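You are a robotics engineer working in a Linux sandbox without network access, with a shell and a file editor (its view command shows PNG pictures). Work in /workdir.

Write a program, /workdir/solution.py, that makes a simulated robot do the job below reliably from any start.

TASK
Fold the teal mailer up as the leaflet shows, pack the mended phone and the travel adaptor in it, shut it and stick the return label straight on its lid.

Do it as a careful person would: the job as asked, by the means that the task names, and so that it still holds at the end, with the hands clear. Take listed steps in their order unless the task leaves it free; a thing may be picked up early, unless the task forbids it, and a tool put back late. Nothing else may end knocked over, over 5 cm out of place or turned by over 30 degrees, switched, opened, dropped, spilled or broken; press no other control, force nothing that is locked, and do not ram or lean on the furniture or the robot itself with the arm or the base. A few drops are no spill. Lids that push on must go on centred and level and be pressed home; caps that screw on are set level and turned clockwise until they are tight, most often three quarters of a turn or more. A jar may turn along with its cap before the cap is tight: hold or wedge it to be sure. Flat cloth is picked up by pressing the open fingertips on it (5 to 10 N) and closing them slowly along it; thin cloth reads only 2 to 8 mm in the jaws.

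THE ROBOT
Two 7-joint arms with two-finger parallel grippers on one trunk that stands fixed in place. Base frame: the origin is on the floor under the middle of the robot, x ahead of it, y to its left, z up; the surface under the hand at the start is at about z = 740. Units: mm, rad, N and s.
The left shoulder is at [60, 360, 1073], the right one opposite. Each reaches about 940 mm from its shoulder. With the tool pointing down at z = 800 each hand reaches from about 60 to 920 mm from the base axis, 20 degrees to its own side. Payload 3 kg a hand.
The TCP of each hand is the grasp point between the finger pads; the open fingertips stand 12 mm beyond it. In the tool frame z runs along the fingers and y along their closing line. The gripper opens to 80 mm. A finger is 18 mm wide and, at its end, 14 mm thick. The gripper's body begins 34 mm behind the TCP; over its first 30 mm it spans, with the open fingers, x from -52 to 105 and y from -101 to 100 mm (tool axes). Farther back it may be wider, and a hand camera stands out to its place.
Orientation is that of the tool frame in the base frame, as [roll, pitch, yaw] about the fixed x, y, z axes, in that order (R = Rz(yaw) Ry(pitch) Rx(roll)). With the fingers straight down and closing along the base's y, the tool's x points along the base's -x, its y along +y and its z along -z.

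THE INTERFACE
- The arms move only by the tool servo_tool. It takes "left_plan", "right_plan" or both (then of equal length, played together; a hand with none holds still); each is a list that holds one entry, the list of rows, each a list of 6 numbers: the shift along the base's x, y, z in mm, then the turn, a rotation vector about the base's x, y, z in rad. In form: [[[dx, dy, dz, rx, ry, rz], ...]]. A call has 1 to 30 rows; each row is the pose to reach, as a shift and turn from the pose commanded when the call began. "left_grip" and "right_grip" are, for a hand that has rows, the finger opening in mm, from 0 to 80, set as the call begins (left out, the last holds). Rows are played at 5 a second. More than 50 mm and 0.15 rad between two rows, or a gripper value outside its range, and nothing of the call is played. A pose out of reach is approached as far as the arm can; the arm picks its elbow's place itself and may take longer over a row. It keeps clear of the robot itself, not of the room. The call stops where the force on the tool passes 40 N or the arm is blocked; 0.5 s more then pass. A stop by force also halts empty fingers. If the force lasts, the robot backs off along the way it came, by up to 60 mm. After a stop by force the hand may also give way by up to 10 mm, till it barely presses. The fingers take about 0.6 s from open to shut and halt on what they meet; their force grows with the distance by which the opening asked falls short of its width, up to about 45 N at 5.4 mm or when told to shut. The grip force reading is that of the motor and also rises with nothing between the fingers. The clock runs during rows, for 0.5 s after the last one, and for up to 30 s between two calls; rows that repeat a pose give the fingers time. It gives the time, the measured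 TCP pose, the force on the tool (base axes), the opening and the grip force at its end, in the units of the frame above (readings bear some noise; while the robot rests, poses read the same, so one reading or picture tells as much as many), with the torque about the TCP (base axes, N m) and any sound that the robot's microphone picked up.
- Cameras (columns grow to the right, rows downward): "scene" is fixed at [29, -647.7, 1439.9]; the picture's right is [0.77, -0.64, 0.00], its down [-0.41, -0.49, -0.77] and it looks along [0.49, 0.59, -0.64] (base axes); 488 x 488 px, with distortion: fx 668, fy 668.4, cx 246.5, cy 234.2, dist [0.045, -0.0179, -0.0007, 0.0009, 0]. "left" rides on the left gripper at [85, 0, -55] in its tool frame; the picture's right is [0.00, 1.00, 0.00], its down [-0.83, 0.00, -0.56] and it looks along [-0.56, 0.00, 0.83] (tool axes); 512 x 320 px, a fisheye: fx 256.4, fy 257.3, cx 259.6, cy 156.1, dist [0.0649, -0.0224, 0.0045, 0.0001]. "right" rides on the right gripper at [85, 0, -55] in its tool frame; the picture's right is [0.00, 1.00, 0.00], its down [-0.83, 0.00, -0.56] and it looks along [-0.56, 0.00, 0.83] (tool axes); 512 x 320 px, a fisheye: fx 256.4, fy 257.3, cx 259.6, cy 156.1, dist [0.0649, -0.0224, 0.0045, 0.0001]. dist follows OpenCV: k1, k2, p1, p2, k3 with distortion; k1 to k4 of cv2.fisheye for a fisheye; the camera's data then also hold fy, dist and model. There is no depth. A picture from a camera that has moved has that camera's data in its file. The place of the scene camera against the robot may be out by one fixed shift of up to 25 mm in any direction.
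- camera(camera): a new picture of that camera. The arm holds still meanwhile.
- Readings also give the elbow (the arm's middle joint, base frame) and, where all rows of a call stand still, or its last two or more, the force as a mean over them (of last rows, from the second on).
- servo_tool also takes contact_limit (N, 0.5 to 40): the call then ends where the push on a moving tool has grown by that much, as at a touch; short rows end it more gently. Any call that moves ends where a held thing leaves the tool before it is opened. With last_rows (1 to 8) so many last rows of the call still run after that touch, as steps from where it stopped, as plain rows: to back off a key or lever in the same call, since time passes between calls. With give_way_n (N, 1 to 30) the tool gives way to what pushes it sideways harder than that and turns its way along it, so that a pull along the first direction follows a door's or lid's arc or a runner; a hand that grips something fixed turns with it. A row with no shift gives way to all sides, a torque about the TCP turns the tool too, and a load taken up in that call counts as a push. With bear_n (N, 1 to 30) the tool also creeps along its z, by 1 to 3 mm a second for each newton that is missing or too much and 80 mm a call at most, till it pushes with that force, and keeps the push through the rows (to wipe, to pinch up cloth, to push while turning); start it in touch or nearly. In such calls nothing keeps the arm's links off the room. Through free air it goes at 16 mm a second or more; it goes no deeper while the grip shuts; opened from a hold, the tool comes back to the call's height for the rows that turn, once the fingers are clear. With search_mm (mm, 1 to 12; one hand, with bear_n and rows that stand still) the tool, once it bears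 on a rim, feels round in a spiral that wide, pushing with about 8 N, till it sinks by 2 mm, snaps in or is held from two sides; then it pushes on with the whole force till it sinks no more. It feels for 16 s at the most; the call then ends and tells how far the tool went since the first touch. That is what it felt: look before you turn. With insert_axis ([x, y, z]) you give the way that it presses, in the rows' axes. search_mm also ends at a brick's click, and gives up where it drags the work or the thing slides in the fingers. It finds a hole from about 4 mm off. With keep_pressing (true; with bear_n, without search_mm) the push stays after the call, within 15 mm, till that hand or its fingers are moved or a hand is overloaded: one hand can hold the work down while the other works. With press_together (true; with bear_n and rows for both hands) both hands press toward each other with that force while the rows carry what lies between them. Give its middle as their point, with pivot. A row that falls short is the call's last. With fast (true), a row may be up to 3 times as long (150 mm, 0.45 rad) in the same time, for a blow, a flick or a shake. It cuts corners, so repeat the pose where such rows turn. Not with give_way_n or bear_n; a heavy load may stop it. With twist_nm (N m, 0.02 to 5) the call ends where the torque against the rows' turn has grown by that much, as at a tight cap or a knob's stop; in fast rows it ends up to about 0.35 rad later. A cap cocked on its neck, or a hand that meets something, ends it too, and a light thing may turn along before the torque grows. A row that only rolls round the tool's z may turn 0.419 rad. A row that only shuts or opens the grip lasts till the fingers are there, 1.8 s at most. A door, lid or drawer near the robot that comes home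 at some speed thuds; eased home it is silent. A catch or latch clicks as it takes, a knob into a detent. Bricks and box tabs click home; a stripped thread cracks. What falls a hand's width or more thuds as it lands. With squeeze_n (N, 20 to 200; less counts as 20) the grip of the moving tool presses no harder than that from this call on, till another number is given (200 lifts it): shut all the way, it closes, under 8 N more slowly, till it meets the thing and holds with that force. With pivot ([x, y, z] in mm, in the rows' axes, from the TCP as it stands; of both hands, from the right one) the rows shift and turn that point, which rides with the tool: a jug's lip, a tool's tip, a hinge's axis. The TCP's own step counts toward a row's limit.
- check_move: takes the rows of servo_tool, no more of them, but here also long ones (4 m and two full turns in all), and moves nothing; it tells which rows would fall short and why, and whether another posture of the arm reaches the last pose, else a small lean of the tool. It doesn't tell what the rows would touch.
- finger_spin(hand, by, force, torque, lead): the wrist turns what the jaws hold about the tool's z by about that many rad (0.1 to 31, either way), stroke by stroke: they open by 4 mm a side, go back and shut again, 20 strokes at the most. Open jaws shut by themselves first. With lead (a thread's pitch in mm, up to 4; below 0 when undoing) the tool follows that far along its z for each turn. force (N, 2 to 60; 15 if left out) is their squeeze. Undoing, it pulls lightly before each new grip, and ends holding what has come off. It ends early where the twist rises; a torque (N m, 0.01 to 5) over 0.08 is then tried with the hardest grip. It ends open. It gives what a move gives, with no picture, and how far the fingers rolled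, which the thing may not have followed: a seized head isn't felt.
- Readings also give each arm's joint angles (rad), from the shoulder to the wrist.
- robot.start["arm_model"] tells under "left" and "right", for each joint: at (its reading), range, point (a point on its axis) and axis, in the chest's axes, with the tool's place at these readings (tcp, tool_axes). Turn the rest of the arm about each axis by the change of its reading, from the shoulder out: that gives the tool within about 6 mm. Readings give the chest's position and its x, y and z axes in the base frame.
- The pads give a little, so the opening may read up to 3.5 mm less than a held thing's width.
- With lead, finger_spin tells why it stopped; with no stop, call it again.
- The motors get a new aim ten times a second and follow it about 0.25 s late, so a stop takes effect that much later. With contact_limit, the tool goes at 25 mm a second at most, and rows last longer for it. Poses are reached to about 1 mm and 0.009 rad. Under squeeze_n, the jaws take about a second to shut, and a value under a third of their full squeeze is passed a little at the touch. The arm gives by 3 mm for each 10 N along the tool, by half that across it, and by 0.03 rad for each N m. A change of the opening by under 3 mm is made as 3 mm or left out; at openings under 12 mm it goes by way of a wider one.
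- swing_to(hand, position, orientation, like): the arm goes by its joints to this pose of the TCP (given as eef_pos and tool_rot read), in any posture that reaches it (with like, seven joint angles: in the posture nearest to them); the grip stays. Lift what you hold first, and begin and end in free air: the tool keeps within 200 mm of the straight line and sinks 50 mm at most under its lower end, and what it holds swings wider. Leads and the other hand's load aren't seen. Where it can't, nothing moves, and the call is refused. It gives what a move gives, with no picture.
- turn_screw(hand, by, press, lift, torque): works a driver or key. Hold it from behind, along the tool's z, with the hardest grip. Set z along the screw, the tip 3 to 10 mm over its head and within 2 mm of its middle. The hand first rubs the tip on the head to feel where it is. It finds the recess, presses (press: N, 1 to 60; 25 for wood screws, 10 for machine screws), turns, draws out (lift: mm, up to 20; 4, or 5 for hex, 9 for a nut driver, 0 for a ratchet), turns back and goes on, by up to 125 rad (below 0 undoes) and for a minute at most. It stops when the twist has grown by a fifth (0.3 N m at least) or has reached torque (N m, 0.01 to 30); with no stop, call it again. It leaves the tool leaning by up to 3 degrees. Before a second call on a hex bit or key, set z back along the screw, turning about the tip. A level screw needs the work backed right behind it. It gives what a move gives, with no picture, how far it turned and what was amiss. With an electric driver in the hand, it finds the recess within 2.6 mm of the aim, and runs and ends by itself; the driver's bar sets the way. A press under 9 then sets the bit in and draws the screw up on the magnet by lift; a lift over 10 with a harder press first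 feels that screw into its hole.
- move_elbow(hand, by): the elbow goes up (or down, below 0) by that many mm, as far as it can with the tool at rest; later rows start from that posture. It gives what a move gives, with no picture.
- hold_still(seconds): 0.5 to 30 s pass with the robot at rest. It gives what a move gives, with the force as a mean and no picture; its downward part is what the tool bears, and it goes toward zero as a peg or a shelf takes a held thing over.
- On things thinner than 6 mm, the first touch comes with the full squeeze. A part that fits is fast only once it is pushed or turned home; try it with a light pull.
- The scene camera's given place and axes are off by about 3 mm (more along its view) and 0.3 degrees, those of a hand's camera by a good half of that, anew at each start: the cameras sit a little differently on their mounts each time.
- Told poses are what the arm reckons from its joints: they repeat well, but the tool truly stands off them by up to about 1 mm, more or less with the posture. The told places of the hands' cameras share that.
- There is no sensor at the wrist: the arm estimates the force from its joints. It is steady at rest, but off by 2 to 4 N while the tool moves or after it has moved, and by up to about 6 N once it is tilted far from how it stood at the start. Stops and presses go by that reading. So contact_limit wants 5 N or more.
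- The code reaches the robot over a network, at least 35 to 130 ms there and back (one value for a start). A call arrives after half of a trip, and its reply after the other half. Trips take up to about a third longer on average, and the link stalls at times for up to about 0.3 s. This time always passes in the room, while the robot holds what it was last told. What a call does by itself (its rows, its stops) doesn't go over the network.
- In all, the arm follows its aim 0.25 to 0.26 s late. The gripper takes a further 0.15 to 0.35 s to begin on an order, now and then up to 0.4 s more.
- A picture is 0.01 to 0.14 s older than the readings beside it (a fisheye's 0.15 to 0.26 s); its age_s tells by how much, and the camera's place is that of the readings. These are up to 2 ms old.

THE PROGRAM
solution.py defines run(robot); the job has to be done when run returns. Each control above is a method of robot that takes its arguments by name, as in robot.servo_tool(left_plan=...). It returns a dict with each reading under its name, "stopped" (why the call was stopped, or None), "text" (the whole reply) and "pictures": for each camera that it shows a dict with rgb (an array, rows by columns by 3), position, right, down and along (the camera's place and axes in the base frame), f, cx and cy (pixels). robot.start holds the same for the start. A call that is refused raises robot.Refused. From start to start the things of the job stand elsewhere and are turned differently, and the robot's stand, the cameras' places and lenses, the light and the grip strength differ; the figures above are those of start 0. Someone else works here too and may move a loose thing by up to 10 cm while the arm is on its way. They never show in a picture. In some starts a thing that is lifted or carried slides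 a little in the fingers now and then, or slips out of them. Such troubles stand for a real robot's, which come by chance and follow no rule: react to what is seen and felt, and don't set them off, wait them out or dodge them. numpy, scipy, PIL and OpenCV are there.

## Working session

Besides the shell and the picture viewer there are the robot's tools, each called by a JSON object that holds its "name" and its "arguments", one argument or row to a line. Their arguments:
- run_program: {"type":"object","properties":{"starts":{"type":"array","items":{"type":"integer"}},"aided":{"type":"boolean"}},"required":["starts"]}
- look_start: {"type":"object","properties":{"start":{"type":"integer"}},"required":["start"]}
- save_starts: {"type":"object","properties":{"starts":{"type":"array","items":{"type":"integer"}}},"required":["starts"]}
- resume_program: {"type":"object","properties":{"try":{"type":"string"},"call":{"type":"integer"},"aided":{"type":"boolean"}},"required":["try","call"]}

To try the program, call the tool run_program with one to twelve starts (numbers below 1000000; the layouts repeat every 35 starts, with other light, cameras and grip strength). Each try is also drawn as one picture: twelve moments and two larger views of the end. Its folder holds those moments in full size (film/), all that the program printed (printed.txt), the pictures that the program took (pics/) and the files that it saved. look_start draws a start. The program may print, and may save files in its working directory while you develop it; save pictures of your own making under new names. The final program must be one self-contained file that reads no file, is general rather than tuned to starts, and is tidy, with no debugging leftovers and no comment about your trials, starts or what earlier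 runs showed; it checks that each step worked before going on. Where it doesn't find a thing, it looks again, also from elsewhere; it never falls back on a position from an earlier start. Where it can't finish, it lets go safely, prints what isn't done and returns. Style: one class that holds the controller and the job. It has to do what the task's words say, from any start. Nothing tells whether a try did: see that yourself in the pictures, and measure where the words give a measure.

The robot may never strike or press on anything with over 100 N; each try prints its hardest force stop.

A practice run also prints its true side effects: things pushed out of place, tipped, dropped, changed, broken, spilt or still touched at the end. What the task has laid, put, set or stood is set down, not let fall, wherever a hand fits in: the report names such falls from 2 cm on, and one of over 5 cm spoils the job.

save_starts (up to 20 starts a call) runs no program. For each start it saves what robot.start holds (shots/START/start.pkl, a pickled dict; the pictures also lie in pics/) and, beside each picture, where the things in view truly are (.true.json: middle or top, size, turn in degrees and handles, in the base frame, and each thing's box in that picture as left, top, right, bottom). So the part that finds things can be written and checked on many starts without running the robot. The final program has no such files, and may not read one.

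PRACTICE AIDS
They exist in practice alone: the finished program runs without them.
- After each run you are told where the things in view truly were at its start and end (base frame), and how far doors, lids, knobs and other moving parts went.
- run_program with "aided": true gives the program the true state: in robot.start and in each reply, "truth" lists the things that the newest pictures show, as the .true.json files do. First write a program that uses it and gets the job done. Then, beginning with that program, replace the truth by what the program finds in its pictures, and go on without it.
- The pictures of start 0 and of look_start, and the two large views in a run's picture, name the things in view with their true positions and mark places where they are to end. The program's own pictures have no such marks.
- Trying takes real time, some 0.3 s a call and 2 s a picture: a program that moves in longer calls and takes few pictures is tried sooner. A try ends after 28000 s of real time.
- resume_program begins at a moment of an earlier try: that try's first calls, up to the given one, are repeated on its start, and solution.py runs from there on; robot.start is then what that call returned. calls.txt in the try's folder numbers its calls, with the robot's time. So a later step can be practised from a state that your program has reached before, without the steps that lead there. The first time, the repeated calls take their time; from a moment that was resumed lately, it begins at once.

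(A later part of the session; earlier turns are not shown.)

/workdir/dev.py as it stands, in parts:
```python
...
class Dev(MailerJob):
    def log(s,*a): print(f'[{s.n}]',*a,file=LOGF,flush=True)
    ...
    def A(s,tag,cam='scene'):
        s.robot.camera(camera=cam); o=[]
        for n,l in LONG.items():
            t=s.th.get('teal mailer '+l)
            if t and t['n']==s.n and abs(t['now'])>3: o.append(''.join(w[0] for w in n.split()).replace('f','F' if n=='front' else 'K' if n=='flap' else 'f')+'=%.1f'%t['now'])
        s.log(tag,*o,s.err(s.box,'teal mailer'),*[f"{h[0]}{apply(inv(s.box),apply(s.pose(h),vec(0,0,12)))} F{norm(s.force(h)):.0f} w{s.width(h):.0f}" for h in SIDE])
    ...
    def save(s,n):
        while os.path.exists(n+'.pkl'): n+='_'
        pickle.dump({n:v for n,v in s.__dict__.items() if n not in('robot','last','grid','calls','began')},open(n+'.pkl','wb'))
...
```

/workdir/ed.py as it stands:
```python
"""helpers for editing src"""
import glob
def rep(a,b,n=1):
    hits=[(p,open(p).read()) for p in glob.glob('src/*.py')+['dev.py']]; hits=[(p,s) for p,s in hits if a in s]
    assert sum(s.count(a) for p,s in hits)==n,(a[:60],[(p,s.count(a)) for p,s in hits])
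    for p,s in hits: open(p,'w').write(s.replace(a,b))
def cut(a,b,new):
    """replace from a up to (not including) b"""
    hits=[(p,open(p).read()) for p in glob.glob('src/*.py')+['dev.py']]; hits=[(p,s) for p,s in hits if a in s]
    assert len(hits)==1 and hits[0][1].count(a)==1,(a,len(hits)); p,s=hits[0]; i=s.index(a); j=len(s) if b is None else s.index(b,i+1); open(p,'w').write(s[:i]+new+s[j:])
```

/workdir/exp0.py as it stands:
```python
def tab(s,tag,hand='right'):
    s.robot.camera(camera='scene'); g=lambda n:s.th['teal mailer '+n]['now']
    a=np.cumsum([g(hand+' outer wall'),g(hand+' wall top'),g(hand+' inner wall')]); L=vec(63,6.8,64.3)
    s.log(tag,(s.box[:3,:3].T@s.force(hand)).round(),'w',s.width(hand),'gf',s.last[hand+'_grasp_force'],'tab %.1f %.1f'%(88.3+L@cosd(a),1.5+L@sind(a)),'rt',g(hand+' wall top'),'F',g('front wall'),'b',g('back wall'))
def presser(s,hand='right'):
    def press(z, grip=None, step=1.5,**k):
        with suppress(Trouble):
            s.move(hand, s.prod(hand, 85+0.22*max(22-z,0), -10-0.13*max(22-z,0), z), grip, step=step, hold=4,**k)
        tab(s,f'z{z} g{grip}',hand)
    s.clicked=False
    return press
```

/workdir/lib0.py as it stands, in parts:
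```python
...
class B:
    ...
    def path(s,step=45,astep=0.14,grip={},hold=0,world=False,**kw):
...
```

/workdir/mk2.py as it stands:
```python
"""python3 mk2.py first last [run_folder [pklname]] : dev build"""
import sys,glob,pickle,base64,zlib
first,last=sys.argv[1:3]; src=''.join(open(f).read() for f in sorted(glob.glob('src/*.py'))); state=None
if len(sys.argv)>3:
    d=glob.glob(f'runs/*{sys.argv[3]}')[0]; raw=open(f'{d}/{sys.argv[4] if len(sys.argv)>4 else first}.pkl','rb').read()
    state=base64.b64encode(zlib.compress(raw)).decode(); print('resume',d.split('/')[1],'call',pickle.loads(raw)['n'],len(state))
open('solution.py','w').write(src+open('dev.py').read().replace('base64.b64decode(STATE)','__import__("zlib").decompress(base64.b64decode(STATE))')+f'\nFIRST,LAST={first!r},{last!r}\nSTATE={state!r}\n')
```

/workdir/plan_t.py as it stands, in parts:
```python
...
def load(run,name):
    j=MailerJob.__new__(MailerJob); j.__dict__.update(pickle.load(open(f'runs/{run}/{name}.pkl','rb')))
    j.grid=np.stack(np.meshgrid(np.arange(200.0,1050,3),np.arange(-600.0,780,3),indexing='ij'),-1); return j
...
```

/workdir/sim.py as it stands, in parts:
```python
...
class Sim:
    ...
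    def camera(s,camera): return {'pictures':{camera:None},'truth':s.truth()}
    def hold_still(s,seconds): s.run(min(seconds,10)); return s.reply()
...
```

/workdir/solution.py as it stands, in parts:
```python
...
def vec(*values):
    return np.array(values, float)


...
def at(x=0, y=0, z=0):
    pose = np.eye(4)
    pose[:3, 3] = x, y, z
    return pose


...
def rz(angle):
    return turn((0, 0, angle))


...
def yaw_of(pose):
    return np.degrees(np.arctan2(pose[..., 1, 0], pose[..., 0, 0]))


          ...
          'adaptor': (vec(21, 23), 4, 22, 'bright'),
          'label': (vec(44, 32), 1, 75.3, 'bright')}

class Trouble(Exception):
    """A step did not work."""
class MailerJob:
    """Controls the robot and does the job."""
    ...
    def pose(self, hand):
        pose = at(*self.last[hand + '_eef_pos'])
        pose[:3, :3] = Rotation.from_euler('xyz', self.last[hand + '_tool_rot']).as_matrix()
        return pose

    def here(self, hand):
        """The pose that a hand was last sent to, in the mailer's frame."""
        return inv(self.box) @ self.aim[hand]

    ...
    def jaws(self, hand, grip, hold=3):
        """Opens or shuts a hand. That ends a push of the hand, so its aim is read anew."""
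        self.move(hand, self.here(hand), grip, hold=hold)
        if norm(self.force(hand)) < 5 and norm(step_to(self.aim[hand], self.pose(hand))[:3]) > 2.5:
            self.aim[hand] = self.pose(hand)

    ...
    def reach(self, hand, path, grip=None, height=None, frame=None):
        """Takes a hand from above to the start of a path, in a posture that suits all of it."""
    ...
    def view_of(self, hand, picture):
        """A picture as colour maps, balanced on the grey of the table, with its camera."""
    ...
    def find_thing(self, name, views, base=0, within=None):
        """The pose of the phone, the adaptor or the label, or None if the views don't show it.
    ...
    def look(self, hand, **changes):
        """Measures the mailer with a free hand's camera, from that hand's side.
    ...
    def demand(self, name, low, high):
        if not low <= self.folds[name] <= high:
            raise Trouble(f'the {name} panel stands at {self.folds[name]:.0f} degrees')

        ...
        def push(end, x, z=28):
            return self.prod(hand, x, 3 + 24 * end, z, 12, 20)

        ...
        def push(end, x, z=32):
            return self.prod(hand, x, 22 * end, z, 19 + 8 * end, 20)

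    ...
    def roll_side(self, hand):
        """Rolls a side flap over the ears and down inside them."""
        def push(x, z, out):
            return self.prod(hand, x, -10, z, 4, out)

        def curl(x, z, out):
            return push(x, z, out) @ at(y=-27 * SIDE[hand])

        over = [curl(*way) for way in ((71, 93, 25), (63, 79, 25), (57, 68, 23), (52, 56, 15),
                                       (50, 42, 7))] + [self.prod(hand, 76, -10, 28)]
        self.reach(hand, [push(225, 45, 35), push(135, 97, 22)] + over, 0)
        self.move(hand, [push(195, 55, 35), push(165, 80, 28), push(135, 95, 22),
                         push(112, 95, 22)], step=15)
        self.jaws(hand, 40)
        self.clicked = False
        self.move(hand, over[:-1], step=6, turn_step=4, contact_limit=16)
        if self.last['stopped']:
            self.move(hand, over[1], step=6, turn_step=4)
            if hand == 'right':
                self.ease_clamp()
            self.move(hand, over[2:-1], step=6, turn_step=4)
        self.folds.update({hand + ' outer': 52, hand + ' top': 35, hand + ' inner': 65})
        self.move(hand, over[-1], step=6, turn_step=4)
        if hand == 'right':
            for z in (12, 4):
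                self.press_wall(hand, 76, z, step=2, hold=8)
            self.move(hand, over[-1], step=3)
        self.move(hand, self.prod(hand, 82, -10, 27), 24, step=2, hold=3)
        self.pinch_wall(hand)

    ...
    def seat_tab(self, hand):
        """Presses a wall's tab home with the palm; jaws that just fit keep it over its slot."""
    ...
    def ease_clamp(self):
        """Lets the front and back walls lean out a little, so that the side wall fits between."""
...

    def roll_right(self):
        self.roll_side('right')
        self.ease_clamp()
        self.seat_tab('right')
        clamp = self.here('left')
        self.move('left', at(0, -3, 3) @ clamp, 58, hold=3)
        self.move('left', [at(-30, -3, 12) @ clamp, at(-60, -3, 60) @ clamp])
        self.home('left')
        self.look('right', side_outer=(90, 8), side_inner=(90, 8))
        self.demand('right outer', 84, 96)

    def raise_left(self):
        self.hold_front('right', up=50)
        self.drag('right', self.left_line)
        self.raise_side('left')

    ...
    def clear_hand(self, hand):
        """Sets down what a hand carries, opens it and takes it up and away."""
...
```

```bash
cd /workdir && sed -n 222,256p src/e_job.py; sed -n 242,290p src/c_eyes.py; sed -n 17,38p src/c_eyes.py; sed -n 60,88p src/c_eyes.py; sed -n 1,29p src/b_arms.py; cat off.py | head -50
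```

```text
        self.demand(hand + ' back ear', 55, 110)

    def push_ears(self, hand):
        """Pushes a side's ears in once more: they creep out, and the side flap jams under them."""
        def push(end, x, z=32):
            return self.prod(hand, x, 22 * end, z, 19 + 8 * end, 20)

        self.reach(hand, [push(-1, 130, 70), push(-1, 68), push(1, 130), push(1, 68)], 0)
        for end in (-1, 1):
            self.move(hand, push(end, 130), step=20)
            self.move(hand, push(end, 68), step=8, hold=20)
            self.move(hand, push(end, 130), step=20)
        self.move(hand, push(-1, 150, 50), step=20)

    def left_ears(self):
        self.hold_front('right', 64, 20)
        self.fold_ears('left')

    def right_ears(self):
        self.hold_front('left')
        self.rise('right', 950)
        self.drag('left', self.right_line)
        self.look('right')
        self.fold_ears('right')

    def raise_side(self, hand):
        """Lifts the mailer a little, slips the fingers under its side flap and creases it up."""
        other, held = OTHER[hand], self.here(OTHER[hand])

        def tips(*ways):
            return [mirror(put(way, rx(40) @ tool(90)), SIDE[hand]) for way in ways]

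        if self.folds[hand + ' outer'] > 25:
            return
        if hand == 'left' or self.folds[hand + ' top'] > 15:
    def fit_mailer(self, views, pose, folds, changes):
        """The share of the outline found, and the pose and folds that fit the views best."""
        names = list(PANELS)[1:]
        guess = vec(*(folds.get(name, 0) for name in names))
        spread = [5, 5, 2] + [changes.get(name, (0, 3))[1] for name in names]

        def state(x):
            return pose @ flat(*x[:3]), dict(zip(names, guess + x[3:]))

        x, share = self.fit(views, lambda x: self.mailer_faces(*state(x)), spread, 'teal')
        return share, *state(x)

    def search_mailer(self, views, folds):
        """Steps from the pose last known to the one at which the mailer covers the most teal."""
        faces = [face[::2] for face in self.mailer_faces(np.eye(4), folds)]
        teals = [np.clip(view.maps['teal'] / 0.1 - 1.3, -0.5, 1) for view in views]

        def covered(pose):
            masks = [self.cover(view, [apply(pose, face) for face in faces])[0] for view in views]
            return sum((teal * mask[::2, ::2]).sum() for teal, mask in zip(teals, masks))

        pose = self.box
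        for step in (40, 40, 40, 20, 20, 10, 10, 5, 3):
            pose = max((pose @ flat(step * x, step * y, step * yaw / 3)
                        for x, y, yaw in product((0, -1, 1), repeat=3)), key=covered)
        return pose

    def measure(self, views, changes):
        """Corrects the mailer's pose and folds by the views; tells whether it was in its place.

        changes gives a likely angle and a doubt for each fold that has just been worked on.
        """
        hoped = {**self.folds, **{name: angle for name, (angle, _) in changes.items()}}
        undone = [{**hoped, name: self.folds.get(name, 0)} for name in changes] + [self.folds]
        fits = [self.fit_mailer(views, self.box, folds, changes)
                for folds in [hoped] + [folds for folds in undone if folds != hoped]]
        if max(fit[0] for fit in fits) < 0.65:
            fits.append(self.fit_mailer(views, self.search_mailer(views, hoped), hoped, changes))
        share, pose, folds = max(fits, key=lambda fit: fit[0] + 0.04 * (fit is fits[0]))
        if share < 0.5:
            return False
        shift = norm(step_to(self.box, pose)[:3])
        self.box, self.folds = pose, folds
        return shift < 20
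    def view_of(self, hand, picture):
        """A picture as colour maps, balanced on the grey of the table, with its camera."""
        rgb = np.asarray(picture['rgb'], np.float32)
        grey = (np.ptp(rgb, axis=2) < 0.28 * rgb.max(2)) & (rgb.max(2) > 80)
        white = np.median(rgb[grey], 0) if grey.sum() > 500 else rgb.mean()
        red, green, blue = np.moveaxis(rgb / white, 2, 0)
        bright = (red + green + blue) / 3
        slope = np.hypot(*np.gradient(np.log(cv2.GaussianBlur(bright, (0, 0), 1.2) + 0.05)))
        camera = at(*picture['position'])
        camera[:3, :3] = np.array([picture[axis] for axis in ('right', 'down', 'along')]).T
        return SimpleNamespace(
            hand=hand, camera=camera, dist=picture['dist'],
            focal=vec(picture['f'], picture['fy']),
            middle=vec(picture['cx'], picture['cy']) - 0.5,
            balls=np.vstack([self.hand_balls(h, h == hand) for h in SIDE]),
            maps={'teal': green - red - 2 * np.maximum(blue - green - 0.03, 0),
                  'orange': red - green, 'dark': 1 - blue, 'bright': bright,
                  'busy': cv2.dilate(slope, np.ones((5, 5), np.uint8))})

    def picture(self, hand):
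        return self.view_of(hand, self.robot.camera(camera=hand)['pictures'][hand])

    def sample(self, views, colour, points):
        """A colour at points in space, blended over the views; nan where none shows them."""
        total, weight = np.zeros((2, len(points)))
        for view in views:
            share = self.in_sight(view, points) / norm(points - view.camera[:3, 3], axis=1) ** 8
            pixels = self.project(view, points)
            total += share * map_coordinates(view.maps[colour], pixels.T[::-1], order=1)
            weight += share
        return total / np.where(weight > 0, weight, np.nan)

    def chart(self, views, colour, height):
        """The colour over the chart of the table, at a height above it."""
        points = raised(self.grid.reshape(-1, 2), self.TABLE + height)
        return self.sample(views, colour, points).reshape(self.grid.shape[:2])

    def match(self, chart, weights, radius, yaws):
        """The pose at which a pattern (weights by points in its frame) fits a chart best."""
        span = np.arange(-(radius // self.CELL), radius // self.CELL + 1) * self.CELL
        patch = np.stack(np.meshgrid(span, span, indexing='ij'), -1)
        chart = np.nan_to_num(chart).astype(np.float32)
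        best = (-np.inf, None)
        for yaw in yaws:
            kernel = weights(apply(rz(-yaw), patch)).astype(np.float32)
            score = cv2.filter2D(chart, -1, kernel, borderType=cv2.BORDER_CONSTANT)
            cell = np.unravel_index(score.argmax(), score.shape)
            if score[cell] > best[0]:
                best = score[cell], at(z=self.TABLE) @ flat(*self.grid[cell], yaw)
        return best

    """Controls the robot and does the job."""

    TABLE = 740
    CELL = 3

    def __init__(self, robot):
        self.robot = robot
        self.last = robot.start
        self.arm_model = robot.start.get('arm_model')
        self.chest = at(*robot.start['chest position'])
        self.chest[:3, :3] = np.transpose(robot.start['chest axes'])
        self.aim = {hand: self.pose(hand) for hand in SIDE}
        self.mount = {hand: np.eye(4) for hand in SIDE}
        self.grid = np.stack(np.meshgrid(np.arange(200.0, 1050, self.CELL),
                                         np.arange(-600.0, 780, self.CELL), indexing='ij'), -1)
        self.box = at(z=self.TABLE)
        self.folds = {}
        self.things = {}
        self.edge = self.end = self.top = self.room = None
        self.left_line = self.right_line = self.turn_spot = None
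        self.travel_height = 950
        self.clicked = False
        self.clamp_height = None
        self.holder = None
        self.label_hand = None
        self.label_slant = 42

    # ---------------------------------------------------------------- moving

"""python3 off.py first last [az,el ...] : runs stages of job.py offline, from cached states"""
import sys,pickle,os; from sim import *
src=open('ctl.py').read()+open('arms.py').read()+open('bring.py').read()+open('job.py').read(); exec(src)
def play(i,j,edge=380,wy=100,save=True,tweak=None):
    if i==1: r=Sim(pos=(edge+114-35,wy),edge=edge); b=Job(r); b.frame(); b.edge=edge; b.wy=wy
    else: r,d=pickle.load(open(f'v/st{i}.pkl','rb')); b=Job.__new__(Job); b.__dict__.update(d); b.r=r
    r.cards='CARDS' in os.environ; r.frames=[]; r.mute=tuple(f'{h}pad{f}~{p}' for h in'<>' for f in'ab' for p in'FK')
    if tweak: tweak(r,b)
    try:
        for k in range(i,j+1):
            print('==',STAGES[k]); getattr(b,STAGES[k])()
            if save: fr=r.frames; r.frames=[]; pickle.dump((r,{n:v for n,v in b.__dict__.items() if n!='r'}),open(f'v/st{k+1}.pkl','wb')); r.frames=fr
    except Halt as e: b.ang(tag='HALT '+str(e))
    return r,b
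if __name__=='__main__':
    r,b=play(int(sys.argv[1]),int(sys.argv[2])); views=[tuple(map(float,a.split(','))) for a in sys.argv[3:]]
    if views: r.film('v/m1.png',[v[:2] for v in views],(b.box@V(0,views[0][3] if len(views[0])>3 else 40,70,1))[:3],scale=views[0][2] if len(views[0])>2 else .8,cols=4)
```

```bash
cd /workdir && python3 - <<'E'
from PIL import Image, ImageDraw
import glob
fs=sorted(glob.glob('runs/164_start10509/pics/*.png'))
fs=[f for f in fs if int(f.split('/')[-1][:3])>=396 and '479' not in f][:9]
W=Image.new('RGB',(512*3,320*3))
for i,f in enumerate(fs):
    im=Image.open(f).convert('RGB'); ImageDraw.Draw(im).text((4,4),f.split('/')[-1],fill='yellow'); W.paste(im,(i%3*512,i//3*320))
W.save('/tmp/m.png')
E
```

```text
(no output)
```

View /tmp/m.png

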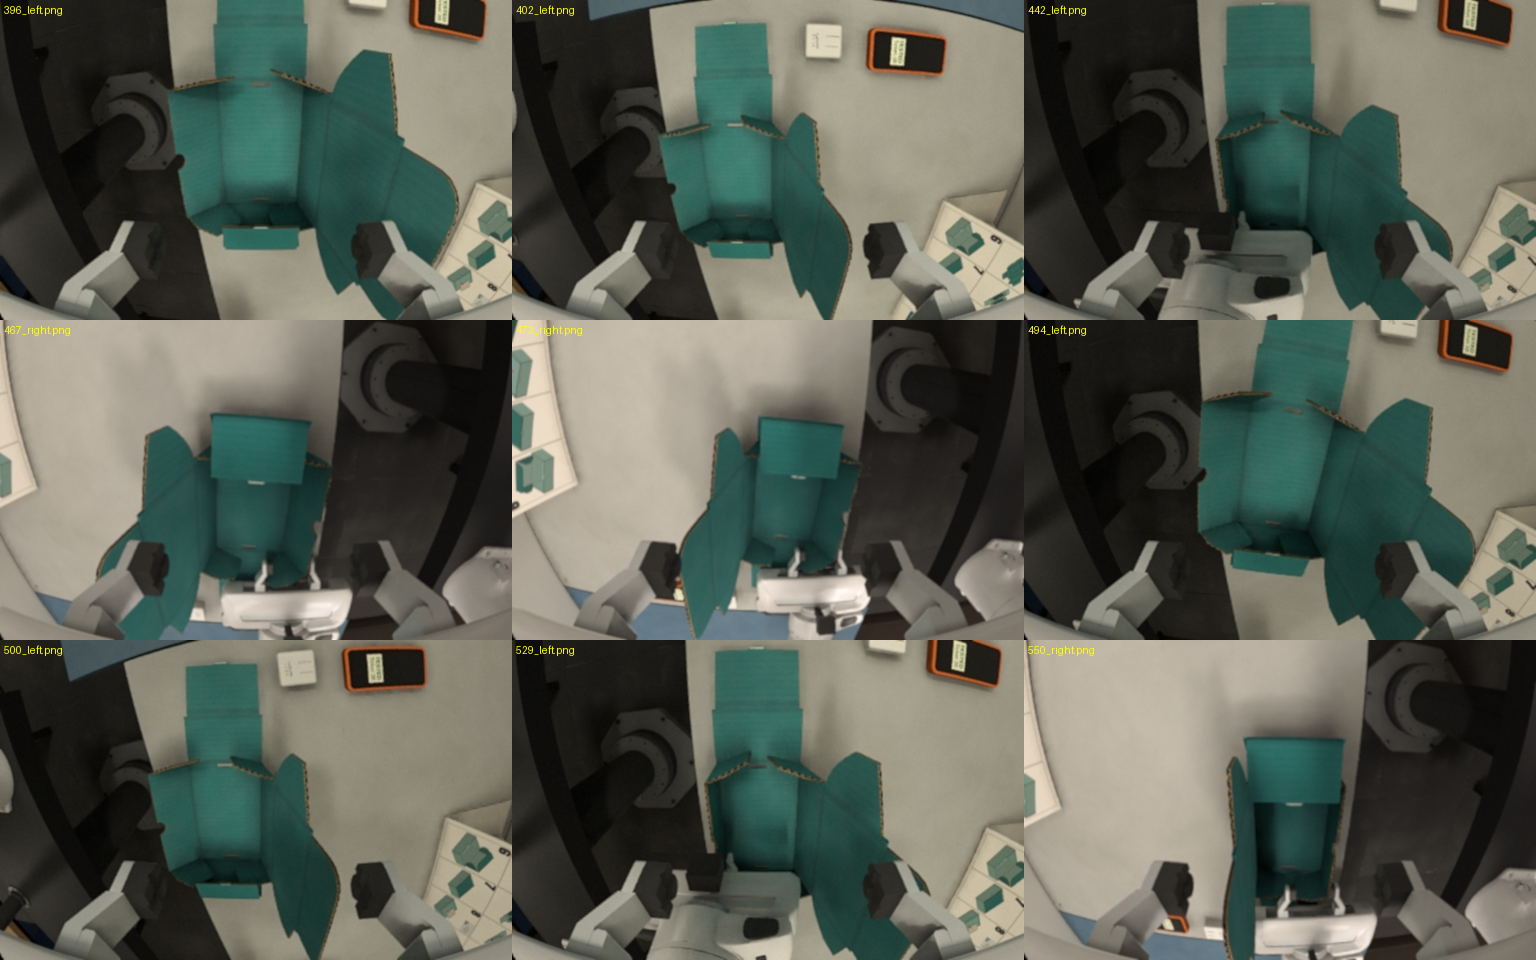

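```bash
cd /workdir && python3 - <<'E'
exec(open('ed.py').read())
rep("""        self.move(hand, self.here(hand), grip, hold=hold)
        if norm(self.force""","""        self.move(hand, self.here(hand), grip, hold=hold, slack=np.inf)
        if norm(self.force""")
rep("""        self.reach(hand, [push(225, 45, 35), push(135, 97, 22)] + over, 0)
        self.move(hand, [push(195, 55, 35), push(165, 80, 28), push(135, 95, 22),
                         push(112, 95, 22)], step=15)
        self.jaws(hand, 40)
""","""        if self.folds[hand + ' top'] + self.folds[hand + ' inner'] < 70:
            self.reach(hand, [push(225, 45, 35), push(135, 97, 22)] + over, 0)
            self.move(hand, [push(195, 55, 35), push(165, 80, 28), push(135, 95, 22),
                             push(112, 95, 22)], step=15)
            self.jaws(hand, 40)
        else:  # a flap that is bent over already is stood up by the outer finger
            over[:2] = curl(80, 68, 28), curl(63, 74, 25)
            self.reach(hand, [curl(140, 70, 28)] + over, 40)
            self.move(hand, [curl(120, 62, 28), curl(101, 62, 28)], step=10)
""")
rep("""    def roll_right(self):
        self.roll_side('right')
        self.ease_clamp()
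        self.seat_tab('right')
""","""    def roll_right(self):
        def lock():
            self.roll_side('right')
            self.ease_clamp()
            self.seat_tab('right')

        try:
            lock()
        except Trouble as trouble:
            print(f'Rolling the right wall again: {trouble}')
            self.clear_hand('right')
            self.look('right', side_outer=(48, 10), side_top=(55, 10), side_inner=(50, 10))
            self.demand('back', 82, 97)
            lock()
""")
rep("""          'label': (vec(44, 32)""","""          'upended adaptor': (vec(22, 11), 4, 43, 'bright'),
          'label': (vec(44, 32)""")
E
cat > exp.py <<'E'
def experiment(s):
    s.chest = at(*s.last['chest position']) if 'chest position' in s.last else s.chest
    if 'right_eef_pos' not in s.last: s.last=s.robot.hold_still(seconds=0.5)
    s.robot.camera(camera='right'); t=s.th['teal mailer']; s.box=at(*t['centre'][:2],740)@rz(t['yaw']); s.clamp_height=s.pose('left')[2,3]
    s.A('begin','right'); mv=s.move; pw=s.pinch_wall; n=[0]
    def move(hand,path,grip=None,**k):
        try: mv(hand,path,grip,**k)
        finally:
            if 'reach' in s.last['text'] or s.last['stopped']: s.log('TEXT',s.last['text'][:300])
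            if n[0]==1 and s.here(hand)[2,3]<130: s.A('m '+hand,'right')
    def pinch(hand):
        pw(hand); n[0]+=1
        if n[0]==1: raise Trouble('test')
    s.move=move; s.pinch_wall=pinch
    try: s.roll_right()
    except Trouble as e: s.log(e)
    s.A('end','right')
    del s.move, s.pinch_wall
E
python3 mk2.py experiment experiment 158_start4217 roll_right && cat exp0.py exp.py >> solution.py
```

```text
resume 158_start4217 call 370 198820
```

{"name": "resume_program", "arguments": {
  "try": "164_start10509",
  "call": 321,
  "aided": true
}}

```text
start 10509: the program ran to its end; ended at 649 s after 96 calls; force stops 2, the hardest at 62 N; side effects: none; picture: runs/166_start10509/film.png
truly, at the start (base frame, mm): teal mailer middle [658.0, -114.0, 741.0], turned -125.0 degrees; mended phone middle [674.0, 173.0, 748.0], turned -125.0 degrees; teal mailer inside top [662.0, -117.0, 743.0], turned -125.0 degrees; travel adaptor middle [529.0, 161.0, 751.0], turned -106.0 degrees; return label middle [605.0, -345.0, 815.0], turned -121.0 degrees; label feeder middle [649.0, -371.0, 777.0], turned -121.0 degrees; teal mailer right inner wall middle [551.0, -270.0, 741.0], turned to -0.0 degrees (shut 90.0, open 0.0); teal mailer right wall top middle [571.0, -242.0, 741.0], turned to -0.0 degrees (shut 90.0, open 0.0); teal mailer right outer wall middle [590.0, -213.0, 741.0], turned to -0.0 degrees (shut 90.0, open 0.0); teal mailer right back ear middle [665.0, -249.0, 741.0], turned to 0.0 degrees (shut 90.0, open 0.0); teal mailer right front ear middle [530.0, -157.0, 741.0], turned to -0.0 degrees (shut 90.0, open 0.0); teal mailer left front ear middle [652.0, 21.0, 741.0], turned to -0.0 degrees (shut 90.0, open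 0.0); teal mailer right lid wing middle [737.0, -290.0, 741.0], turned to 0.0 degrees (shut 90.0, open 0.0); teal mailer left inner wall middle [765.0, 41.0, 741.0], turned to -0.0 degrees (shut 90.0, open 0.0); teal mailer left wall top middle [746.0, 13.0, 741.0], turned to -0.0 degrees (shut 90.0, open 0.0); teal mailer back wall middle [727.0, -161.0, 741.0], turned to -0.0 degrees (shut 90.0, open 0.0)
truly, at the end (base frame, mm): teal mailer middle [536.0, 137.0, 741.0], turned -92.0 degrees; mended phone middle [795.0, 378.0, 748.0], turned -90.0 degrees; teal mailer inside top [540.0, 137.0, 743.0], turned -92.0 degrees; travel adaptor middle [673.0, 387.0, 751.0], turned -91.0 degrees; return label middle [605.0, -345.0, 815.0], turned -121.0 degrees; teal mailer tuck flap middle [594.0, 135.0, 932.0], turned to 0.4 degrees (shut 90.0, open 0.0); teal mailer right lid wing middle [589.0, 35.0, 854.0], turned to -3.5 degrees (shut 90.0, open 0.0); teal mailer lid middle [591.0, 135.0, 854.0], turned to -0.6 degrees (shut 90.0, open 0.0); teal mailer right wall top middle [533.0, 52.0, 805.0], turned to 90.3 degrees (shut 90.0, open 0.0); teal mailer left lid wing middle [595.0, 235.0, 854.0], turned to -0.2 degrees (shut 90.0, open 0.0); teal mailer right outer wall middle [532.0, 49.0, 773.0], turned to 89.5 degrees (shut 90.0, open 0.0); teal mailer right inner wall middle [533.0, 56.0, 774.0], turned to 89.1 degrees (shut 90.0, open 0.0); teal mailer right back ear middle [562.0, 51.0, 772.0], turned to 89.4 degrees (shut 90.0, open 0.0); teal mailer right front ear middle [503.0, 53.0, 772.0], turned to 89.4 degrees (shut 90.0, open 0.0); teal mailer back wall middle [588.0, 135.0, 773.0], turned to 88.3 degrees (shut 90.0, open 0.0); teal mailer left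 inner wall middle [543.0, 326.0, 743.0], turned to -0.0 degrees (shut 90.0, open 0.0)
truly, parts that move: teal mailer right inner wall turns from 90 (shut) to 0 (open) degrees: -0 at the start, -0 to 113.2 on the way, 89.1 at the end; teal mailer right wall top turns from 90 (shut) to 0 (open) degrees: -0 at the start, -0 to 98.9 on the way, 90.3 at the end; teal mailer right outer wall turns from 90 (shut) to 0 (open) degrees: -0 at the start, -0 to 90.4 on the way, 89.5 at the end; teal mailer right back ear turns from 90 (shut) to 0 (open) degrees: 0 at the start, 0 to 90 on the way, 89.4 at the end; teal mailer right front ear turns from 90 (shut) to 0 (open) degrees: -0 at the start, -0 to 90 on the way, 89.4 at the end; teal mailer left front ear turns from 90 (shut) to 0 (open) degrees: -0 at the start, -0 to 83 on the way, 75.7 at the end; teal mailer right lid wing turns from 90 (shut) to 0 (open) degrees: 0 at the start, -3.5 to 0 on the way, -3.5 at the end; teal mailer left inner wall turns from 90 (shut) to 0 (open) degrees: -0 at the start, -0 to -0 on the way, -0 at the end
Rolling the right wall again: test
The mailer is folded, packed, shut and labelled.
```

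```bash
cd /workdir; cp final_v3.py solution.py; cut -c1-230 runs/166_start10509/log.txt | tail -50; cat src/*.py > /tmp/cand.py; cat > /tmp/up.py <<'E'
import sys,glob,json,pickle; sys.path.insert(0,'/tmp')
from cand import *
from PIL import Image
st=pickle.load(open(sorted(glob.glob('/workdir/shots/*/start.pkl'))[0],'rb'))
j=MailerJob(SimpleNamespace(start=st))
def view(f):
    p=json.load(open(f[:-3]+'json')); p['rgb']=np.array(Image.open(f).convert('RGB'))
    C=np.array([p[a] for a in('right','down','along')]).T; M=np.array([[0,1,0],[-.829,0,-.559],[-.559,0,.829]]).T
    R=C@M.T; j.last=dict(j.last); j.last['left_eef_pos']=list(np.array(p['position'])-R@vec(85,0,-55)); j.last['left_tool_rot']=list(Rotation.from_matrix(R).as_euler('xyz'))
    return j.view_of('left',p)
rec={}
m,ft=j.match,j.fit
def match(*a):
    r=m(*a); rec['s']=r[0]; return r
def fit(*a):
    r=ft(*a); rec['h']=r[1]; return r
j.match,j.fit=match,fit
x,y=np.moveaxis(j.grid,-1,0)
def test(fs,within):
    v=[view(f) for f in fs]; o=[f.split('/')[-1][:3] for f in fs]
    for n in('adaptor','upended adaptor'):
        rec['h']=0; p=j.find_thing(n,v,within=within); o.append('| %s s%.2f h%.2f %s'%(n[:3],rec['s'],rec['h'],None if p is None else (p[:2,3].round(),round(yaw_of(p)))))
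    print(*o)
if __name__=='__main__':
    d='/workdir/runs/164_start10524/pics/%03d_left.png'; w=(x>440)&(x<790)&(y>170)&(y<480)
    for ks in ([570],[576],[580],[584],[588],[592],[597],[576,580],[576,584],[580,584],[570,576],[576,580,584]): test([d%k for k in ks],w)
    print('flat')
    for ks in ([559],[561],[559,561],[52],[63],[43],[43,52],[37,43]): test([d%k for k in ks],w)
E
python3 /tmp/up.py
```

```text
[372] begin F=90.8 b=90.5 lfe=83.0 lbe=80.4 rw=-3.5 (0.0 0.0 0.0) l[-73.9 -29.9  51.8] F20 w46 r[113.6  19.2 228.7] F4 w80
[395] m right F=91.2 lfe=80.6 lbe=78.3 rfe=89.9 rbe=89.9 ro=90.3 rt=70.7 ri=101.2 (-1.0 -1.0 0.0) l[-73.9 -29.1  51.5] F21 w46 r[85.4 -9.3 22.3] F2 w21
[397] m right F=91.4 lfe=79.5 lbe=77.2 rfe=89.5 rbe=89.5 ro=90.0 rt=69.6 ri=110.5 (-2.0 -1.1 0.0) l[-73.9 -29.   51.4] F21 w46 r[87.6 -9.3 22.4] F8 w10
[399] m right F=91.4 lfe=79.5 lbe=77.2 rfe=89.4 rbe=89.4 ro=89.3 rt=70.5 ri=95.7 (-2.0 -1.1 0.0) l[-73.9 -29.   51.4] F21 w46 r[ 85.2 -10.   22.2] F3 w28
[401] m right F=91.4 lfe=79.8 lbe=77.6 rfe=89.3 rbe=89.3 rw=-3.5 ro=87.5 rt=69.5 ri=69.5 (-2.0 -1.1 0.0) l[-74.  -29.   51.2] F21 w46 r[87.  -9.3 62.1] F3 w28
[403] m right F=91.2 lfe=79.4 lbe=77.2 rfe=89.5 rbe=89.5 rw=-3.5 ro=89.6 rt=71.4 ri=102.5 (-2.0 -1.1 0.0) l[-73.9 -29.   51.3] F21 w46 r[87.3 -9.8 63. ] F4 w9
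[404] # ['stopped in row 4 (right hand): the force on the tool passed its limit at 62 N (the readings are from after the stop); the commanded pose is now the measured one']
[404] TEXT clock: 564.9
left_eef_pos: [506.9, 225.8, 794.2]
left_tool_rot: [-2.995, -1.363, -1.714]
left_ft_force: [1.6, 2.0, 2.7]
left_ft_torque: [-0.15, -0.04, 0.2]
left_width: 46.1
left_grasp_force: 1.7
left_joint angles: [-0.023, 0.654, -0.096, 2.251, 1.447, 1.449, 0.202]
left_elbow: [316.9, 374.1, 1274.1]
[405] m right F=91.1 lfe=78.6 lbe=76.5 rfe=89.9 rbe=89.9 rw=-3.5 ro=90.4 rt=66.7 ri=113.2 (-1.9 -2.1 0.0) l[-74.1 -27.6  51.8] F4 w46 r[86.2 -8.5 60.7] F3 w8
[407] m right F=91.1 lfe=78.3 lbe=76.4 rfe=88.6 rbe=88.4 rw=-3.5 ro=75.6 rt=53.6 ri=64.7 (-1.9 -2.1 0.0) l[-73.9 -27.7  51.7] F4 w46 r[86.2 -8.8 60.6] F2 w50
[414] measure True 0.91 [0.91, 0.82, 0.91, 0.91] (-1.9 -2.1 0.0) -> (-0.1 2.3 -0.2) left front ear=83/78 left back ear=83/76
[420] m right F=90.8 lfe=78.2 lbe=76.3 rfe=86.9 rbe=85.4 ro=50.8 rt=53.5 ri=63.1 (-0.1 2.3 -0.2) l[-75.6 -32.6  51.9] F4 w46 r[163.6  -9.5  56.9] F2 w40
[422] m right F=90.4 lfe=80.1 lbe=76.9 rfe=87.6 rbe=89.0 rw=-3.5 ro=63.5 rt=84.2 ri=27.2 (1.9 1.4 -0.2) l[-76.2 -32.8  52.1] F5 w46 r[125.9  -8.8  54.1] F15 w40
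[424] m right F=90.5 lfe=79.7 lbe=76.9 rfe=89.2 rbe=89.0 rw=-3.5 ro=85.7 rt=50.1 ri=89.3 (0.9 1.4 -0.2) l[-75.4 -32.7  52.2] F5 w46 r[75.8 -9.9 38.4] F3 w40
[426] m right F=90.5 b=88.4 lfe=78.9 lbe=76.5 rfe=89.3 rbe=89.2 ro=87.4 rt=67.9 ri=81.2 (0.9 1.4 -0.2) l[-75.7 -32.7  52.1] F6 w46 r[75.4 -9.3 27.2] F4 w40
[428] m right F=90.5 b=88.4 lfe=78.8 lbe=76.4 rfe=89.4 rbe=89.3 ro=88.7 rt=91.4 ri=60.1 (0.9 1.4 -0.2) l[-75.7 -32.7  52.1] F5 w46 r[74.7 -9.5 20.1] F19 w40
[430] m right F=90.5 b=88.4 lfe=78.8 lbe=76.4 rfe=89.4 rbe=89.3 ro=88.7 rt=92.2 ri=59.4 (0.9 1.4 -0.2) l[-75.9 -32.8  52. ] F5 w46 r[74.7 -9.4 20. ] F34 w40
[432] m right F=90.6 b=88.3 lfe=78.1 lbe=76.0 rfe=89.3 rbe=89.2 ro=87.5 rt=75.0 ri=72.6 (-0.1 1.3 -0.2) l[-75.9 -32.7  51.9] F5 w46 r[75.2 -9.4 27.9] F2 w40
[434] m right F=90.6 lfe=78.3 lbe=76.2 rfe=89.4 rbe=89.3 rw=-3.5 ro=88.8 rt=78.0 ri=87.1 (-0.1 1.3 -0.2) l[-75.9 -32.7  52. ] F6 w46 r[81.6 -9.9 26.8] F2 w24
[436] m right F=90.6 b=88.2 lfe=78.3 lbe=76.1 rfe=89.4 rbe=89.4 ro=89.0 rt=80.7 ri=87.5 (-0.1 1.3 -0.2) l[-75.9 -32.7  52. ] F6 w46 r[83.4 -9.3 23.5] F5 w24
[438] m right F=89.9 b=87.4 lfe=76.0 lbe=75.2 rfe=89.6 rbe=89.6 ro=90.1 rt=68.3 ri=111.7 (-0.1 1.3 -0.2) l[-75.9 -32.5  52. ] F6 w46 r[85.1 -9.2 23. ] F5 w9
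[447] # ['heard: click', 'stopped in row 3 (right hand): the force on the tool passed its limit at 52 N (the readings are from after the stop); the commanded pose is now the measured one']
[447] TEXT clock: 621.7
left_eef_pos: [506.4, 226.2, 796.7]
left_tool_rot: [-3.026, -1.363, -1.682]
left_ft_force: [1.6, 2.1, 1.4]
left_ft_torque: [0.02, -0.02, 0.12]
left_width: 45.7
left_grasp_force: 0.0
left_joint angles: [-0.023, 0.648, -0.096, 2.257, 1.445, 1.449, 0.211]
left_elbow: [316.0, 374.1, 1276.0]
[465] measure True 0.86 [] (-0.0 0.3 -0.2) -> (-2.4 1.8 -0.5) right outer=91/90 right inner=90/89
[466] end b=88.3 rfe=89.4 rbe=89.4 rw=-3.5 ro=89.5 rt=90.3 ri=89.1 (-2.4 1.8 -0.5) l[-229.3   -8.3  227.7] F3 w58 r[118.7  14.8 228.6] F3 w80
570 | ada s0.21 h0.20 None | upe s0.35 h0.90 (array([545., 254.]), 3)
576 | ada s0.19 h0.36 None | upe s0.36 h0.96 (array([543., 256.]), 5)
580 | ada s0.17 h0.20 None | upe s0.34 h0.88 (array([546., 254.]), 7)
584 | ada s0.22 h0.36 None | upe s0.31 h1.00 (array([540., 257.]), 5)
588 | ada s0.21 h0.29 None | upe s0.31 h1.00 (array([546., 257.]), 7)
592 | ada s0.17 h0.50 (array([547., 249.]), 95) | upe s0.33 h0.83 (array([544., 251.]), 9)
597 | ada s0.20 h0.15 None | upe s0.35 h0.98 (array([546., 254.]), 5)
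576 580 | ada s0.18 h0.23 None | upe s0.36 h0.82 (array([545., 255.]), 4)
576 584 | ada s0.19 h0.42 None | upe s0.35 h0.84 (array([540., 256.]), 1)
580 584 | ada s0.18 h0.30 None | upe s0.34 h0.68 (array([546., 255.]), 1)
570 576 | ada s0.22 h0.20 None | upe s0.35 h0.79 (array([545., 255.]), 6)
576 580 584 | ada s0.19 h0.31 None | upe s0.36 h0.72 (array([543., 255.]), 1)
flat
559 | ada s0.28 h0.48 (array([720., 362.]), 171) | upe s0.28 h0.58 (array([703., 361.]), 86)
561 | ada s0.26 h0.32 None | upe s0.20 h0.17 None
559 561 | ada s0.26 h0.37 None | upe s0.20 h0.16 None
052 | ada s0.34 h0.98 (array([717., 359.]), 173) | upe s0.30 h0.73 (array([696., 352.]), 99)
063 | ada s0.13 h0.00 None | upe s0.06 h0.00 None
043 | ada s0.32 h0.44 None | upe s0.28 h0.29 None
043 052 | ada s0.32 h0.48 (array([718., 365.]), 175) | upe s0.28 h0.22 None
037 043 | ada s0.26 h0.37 None | upe s0.28 h0.29 None
```

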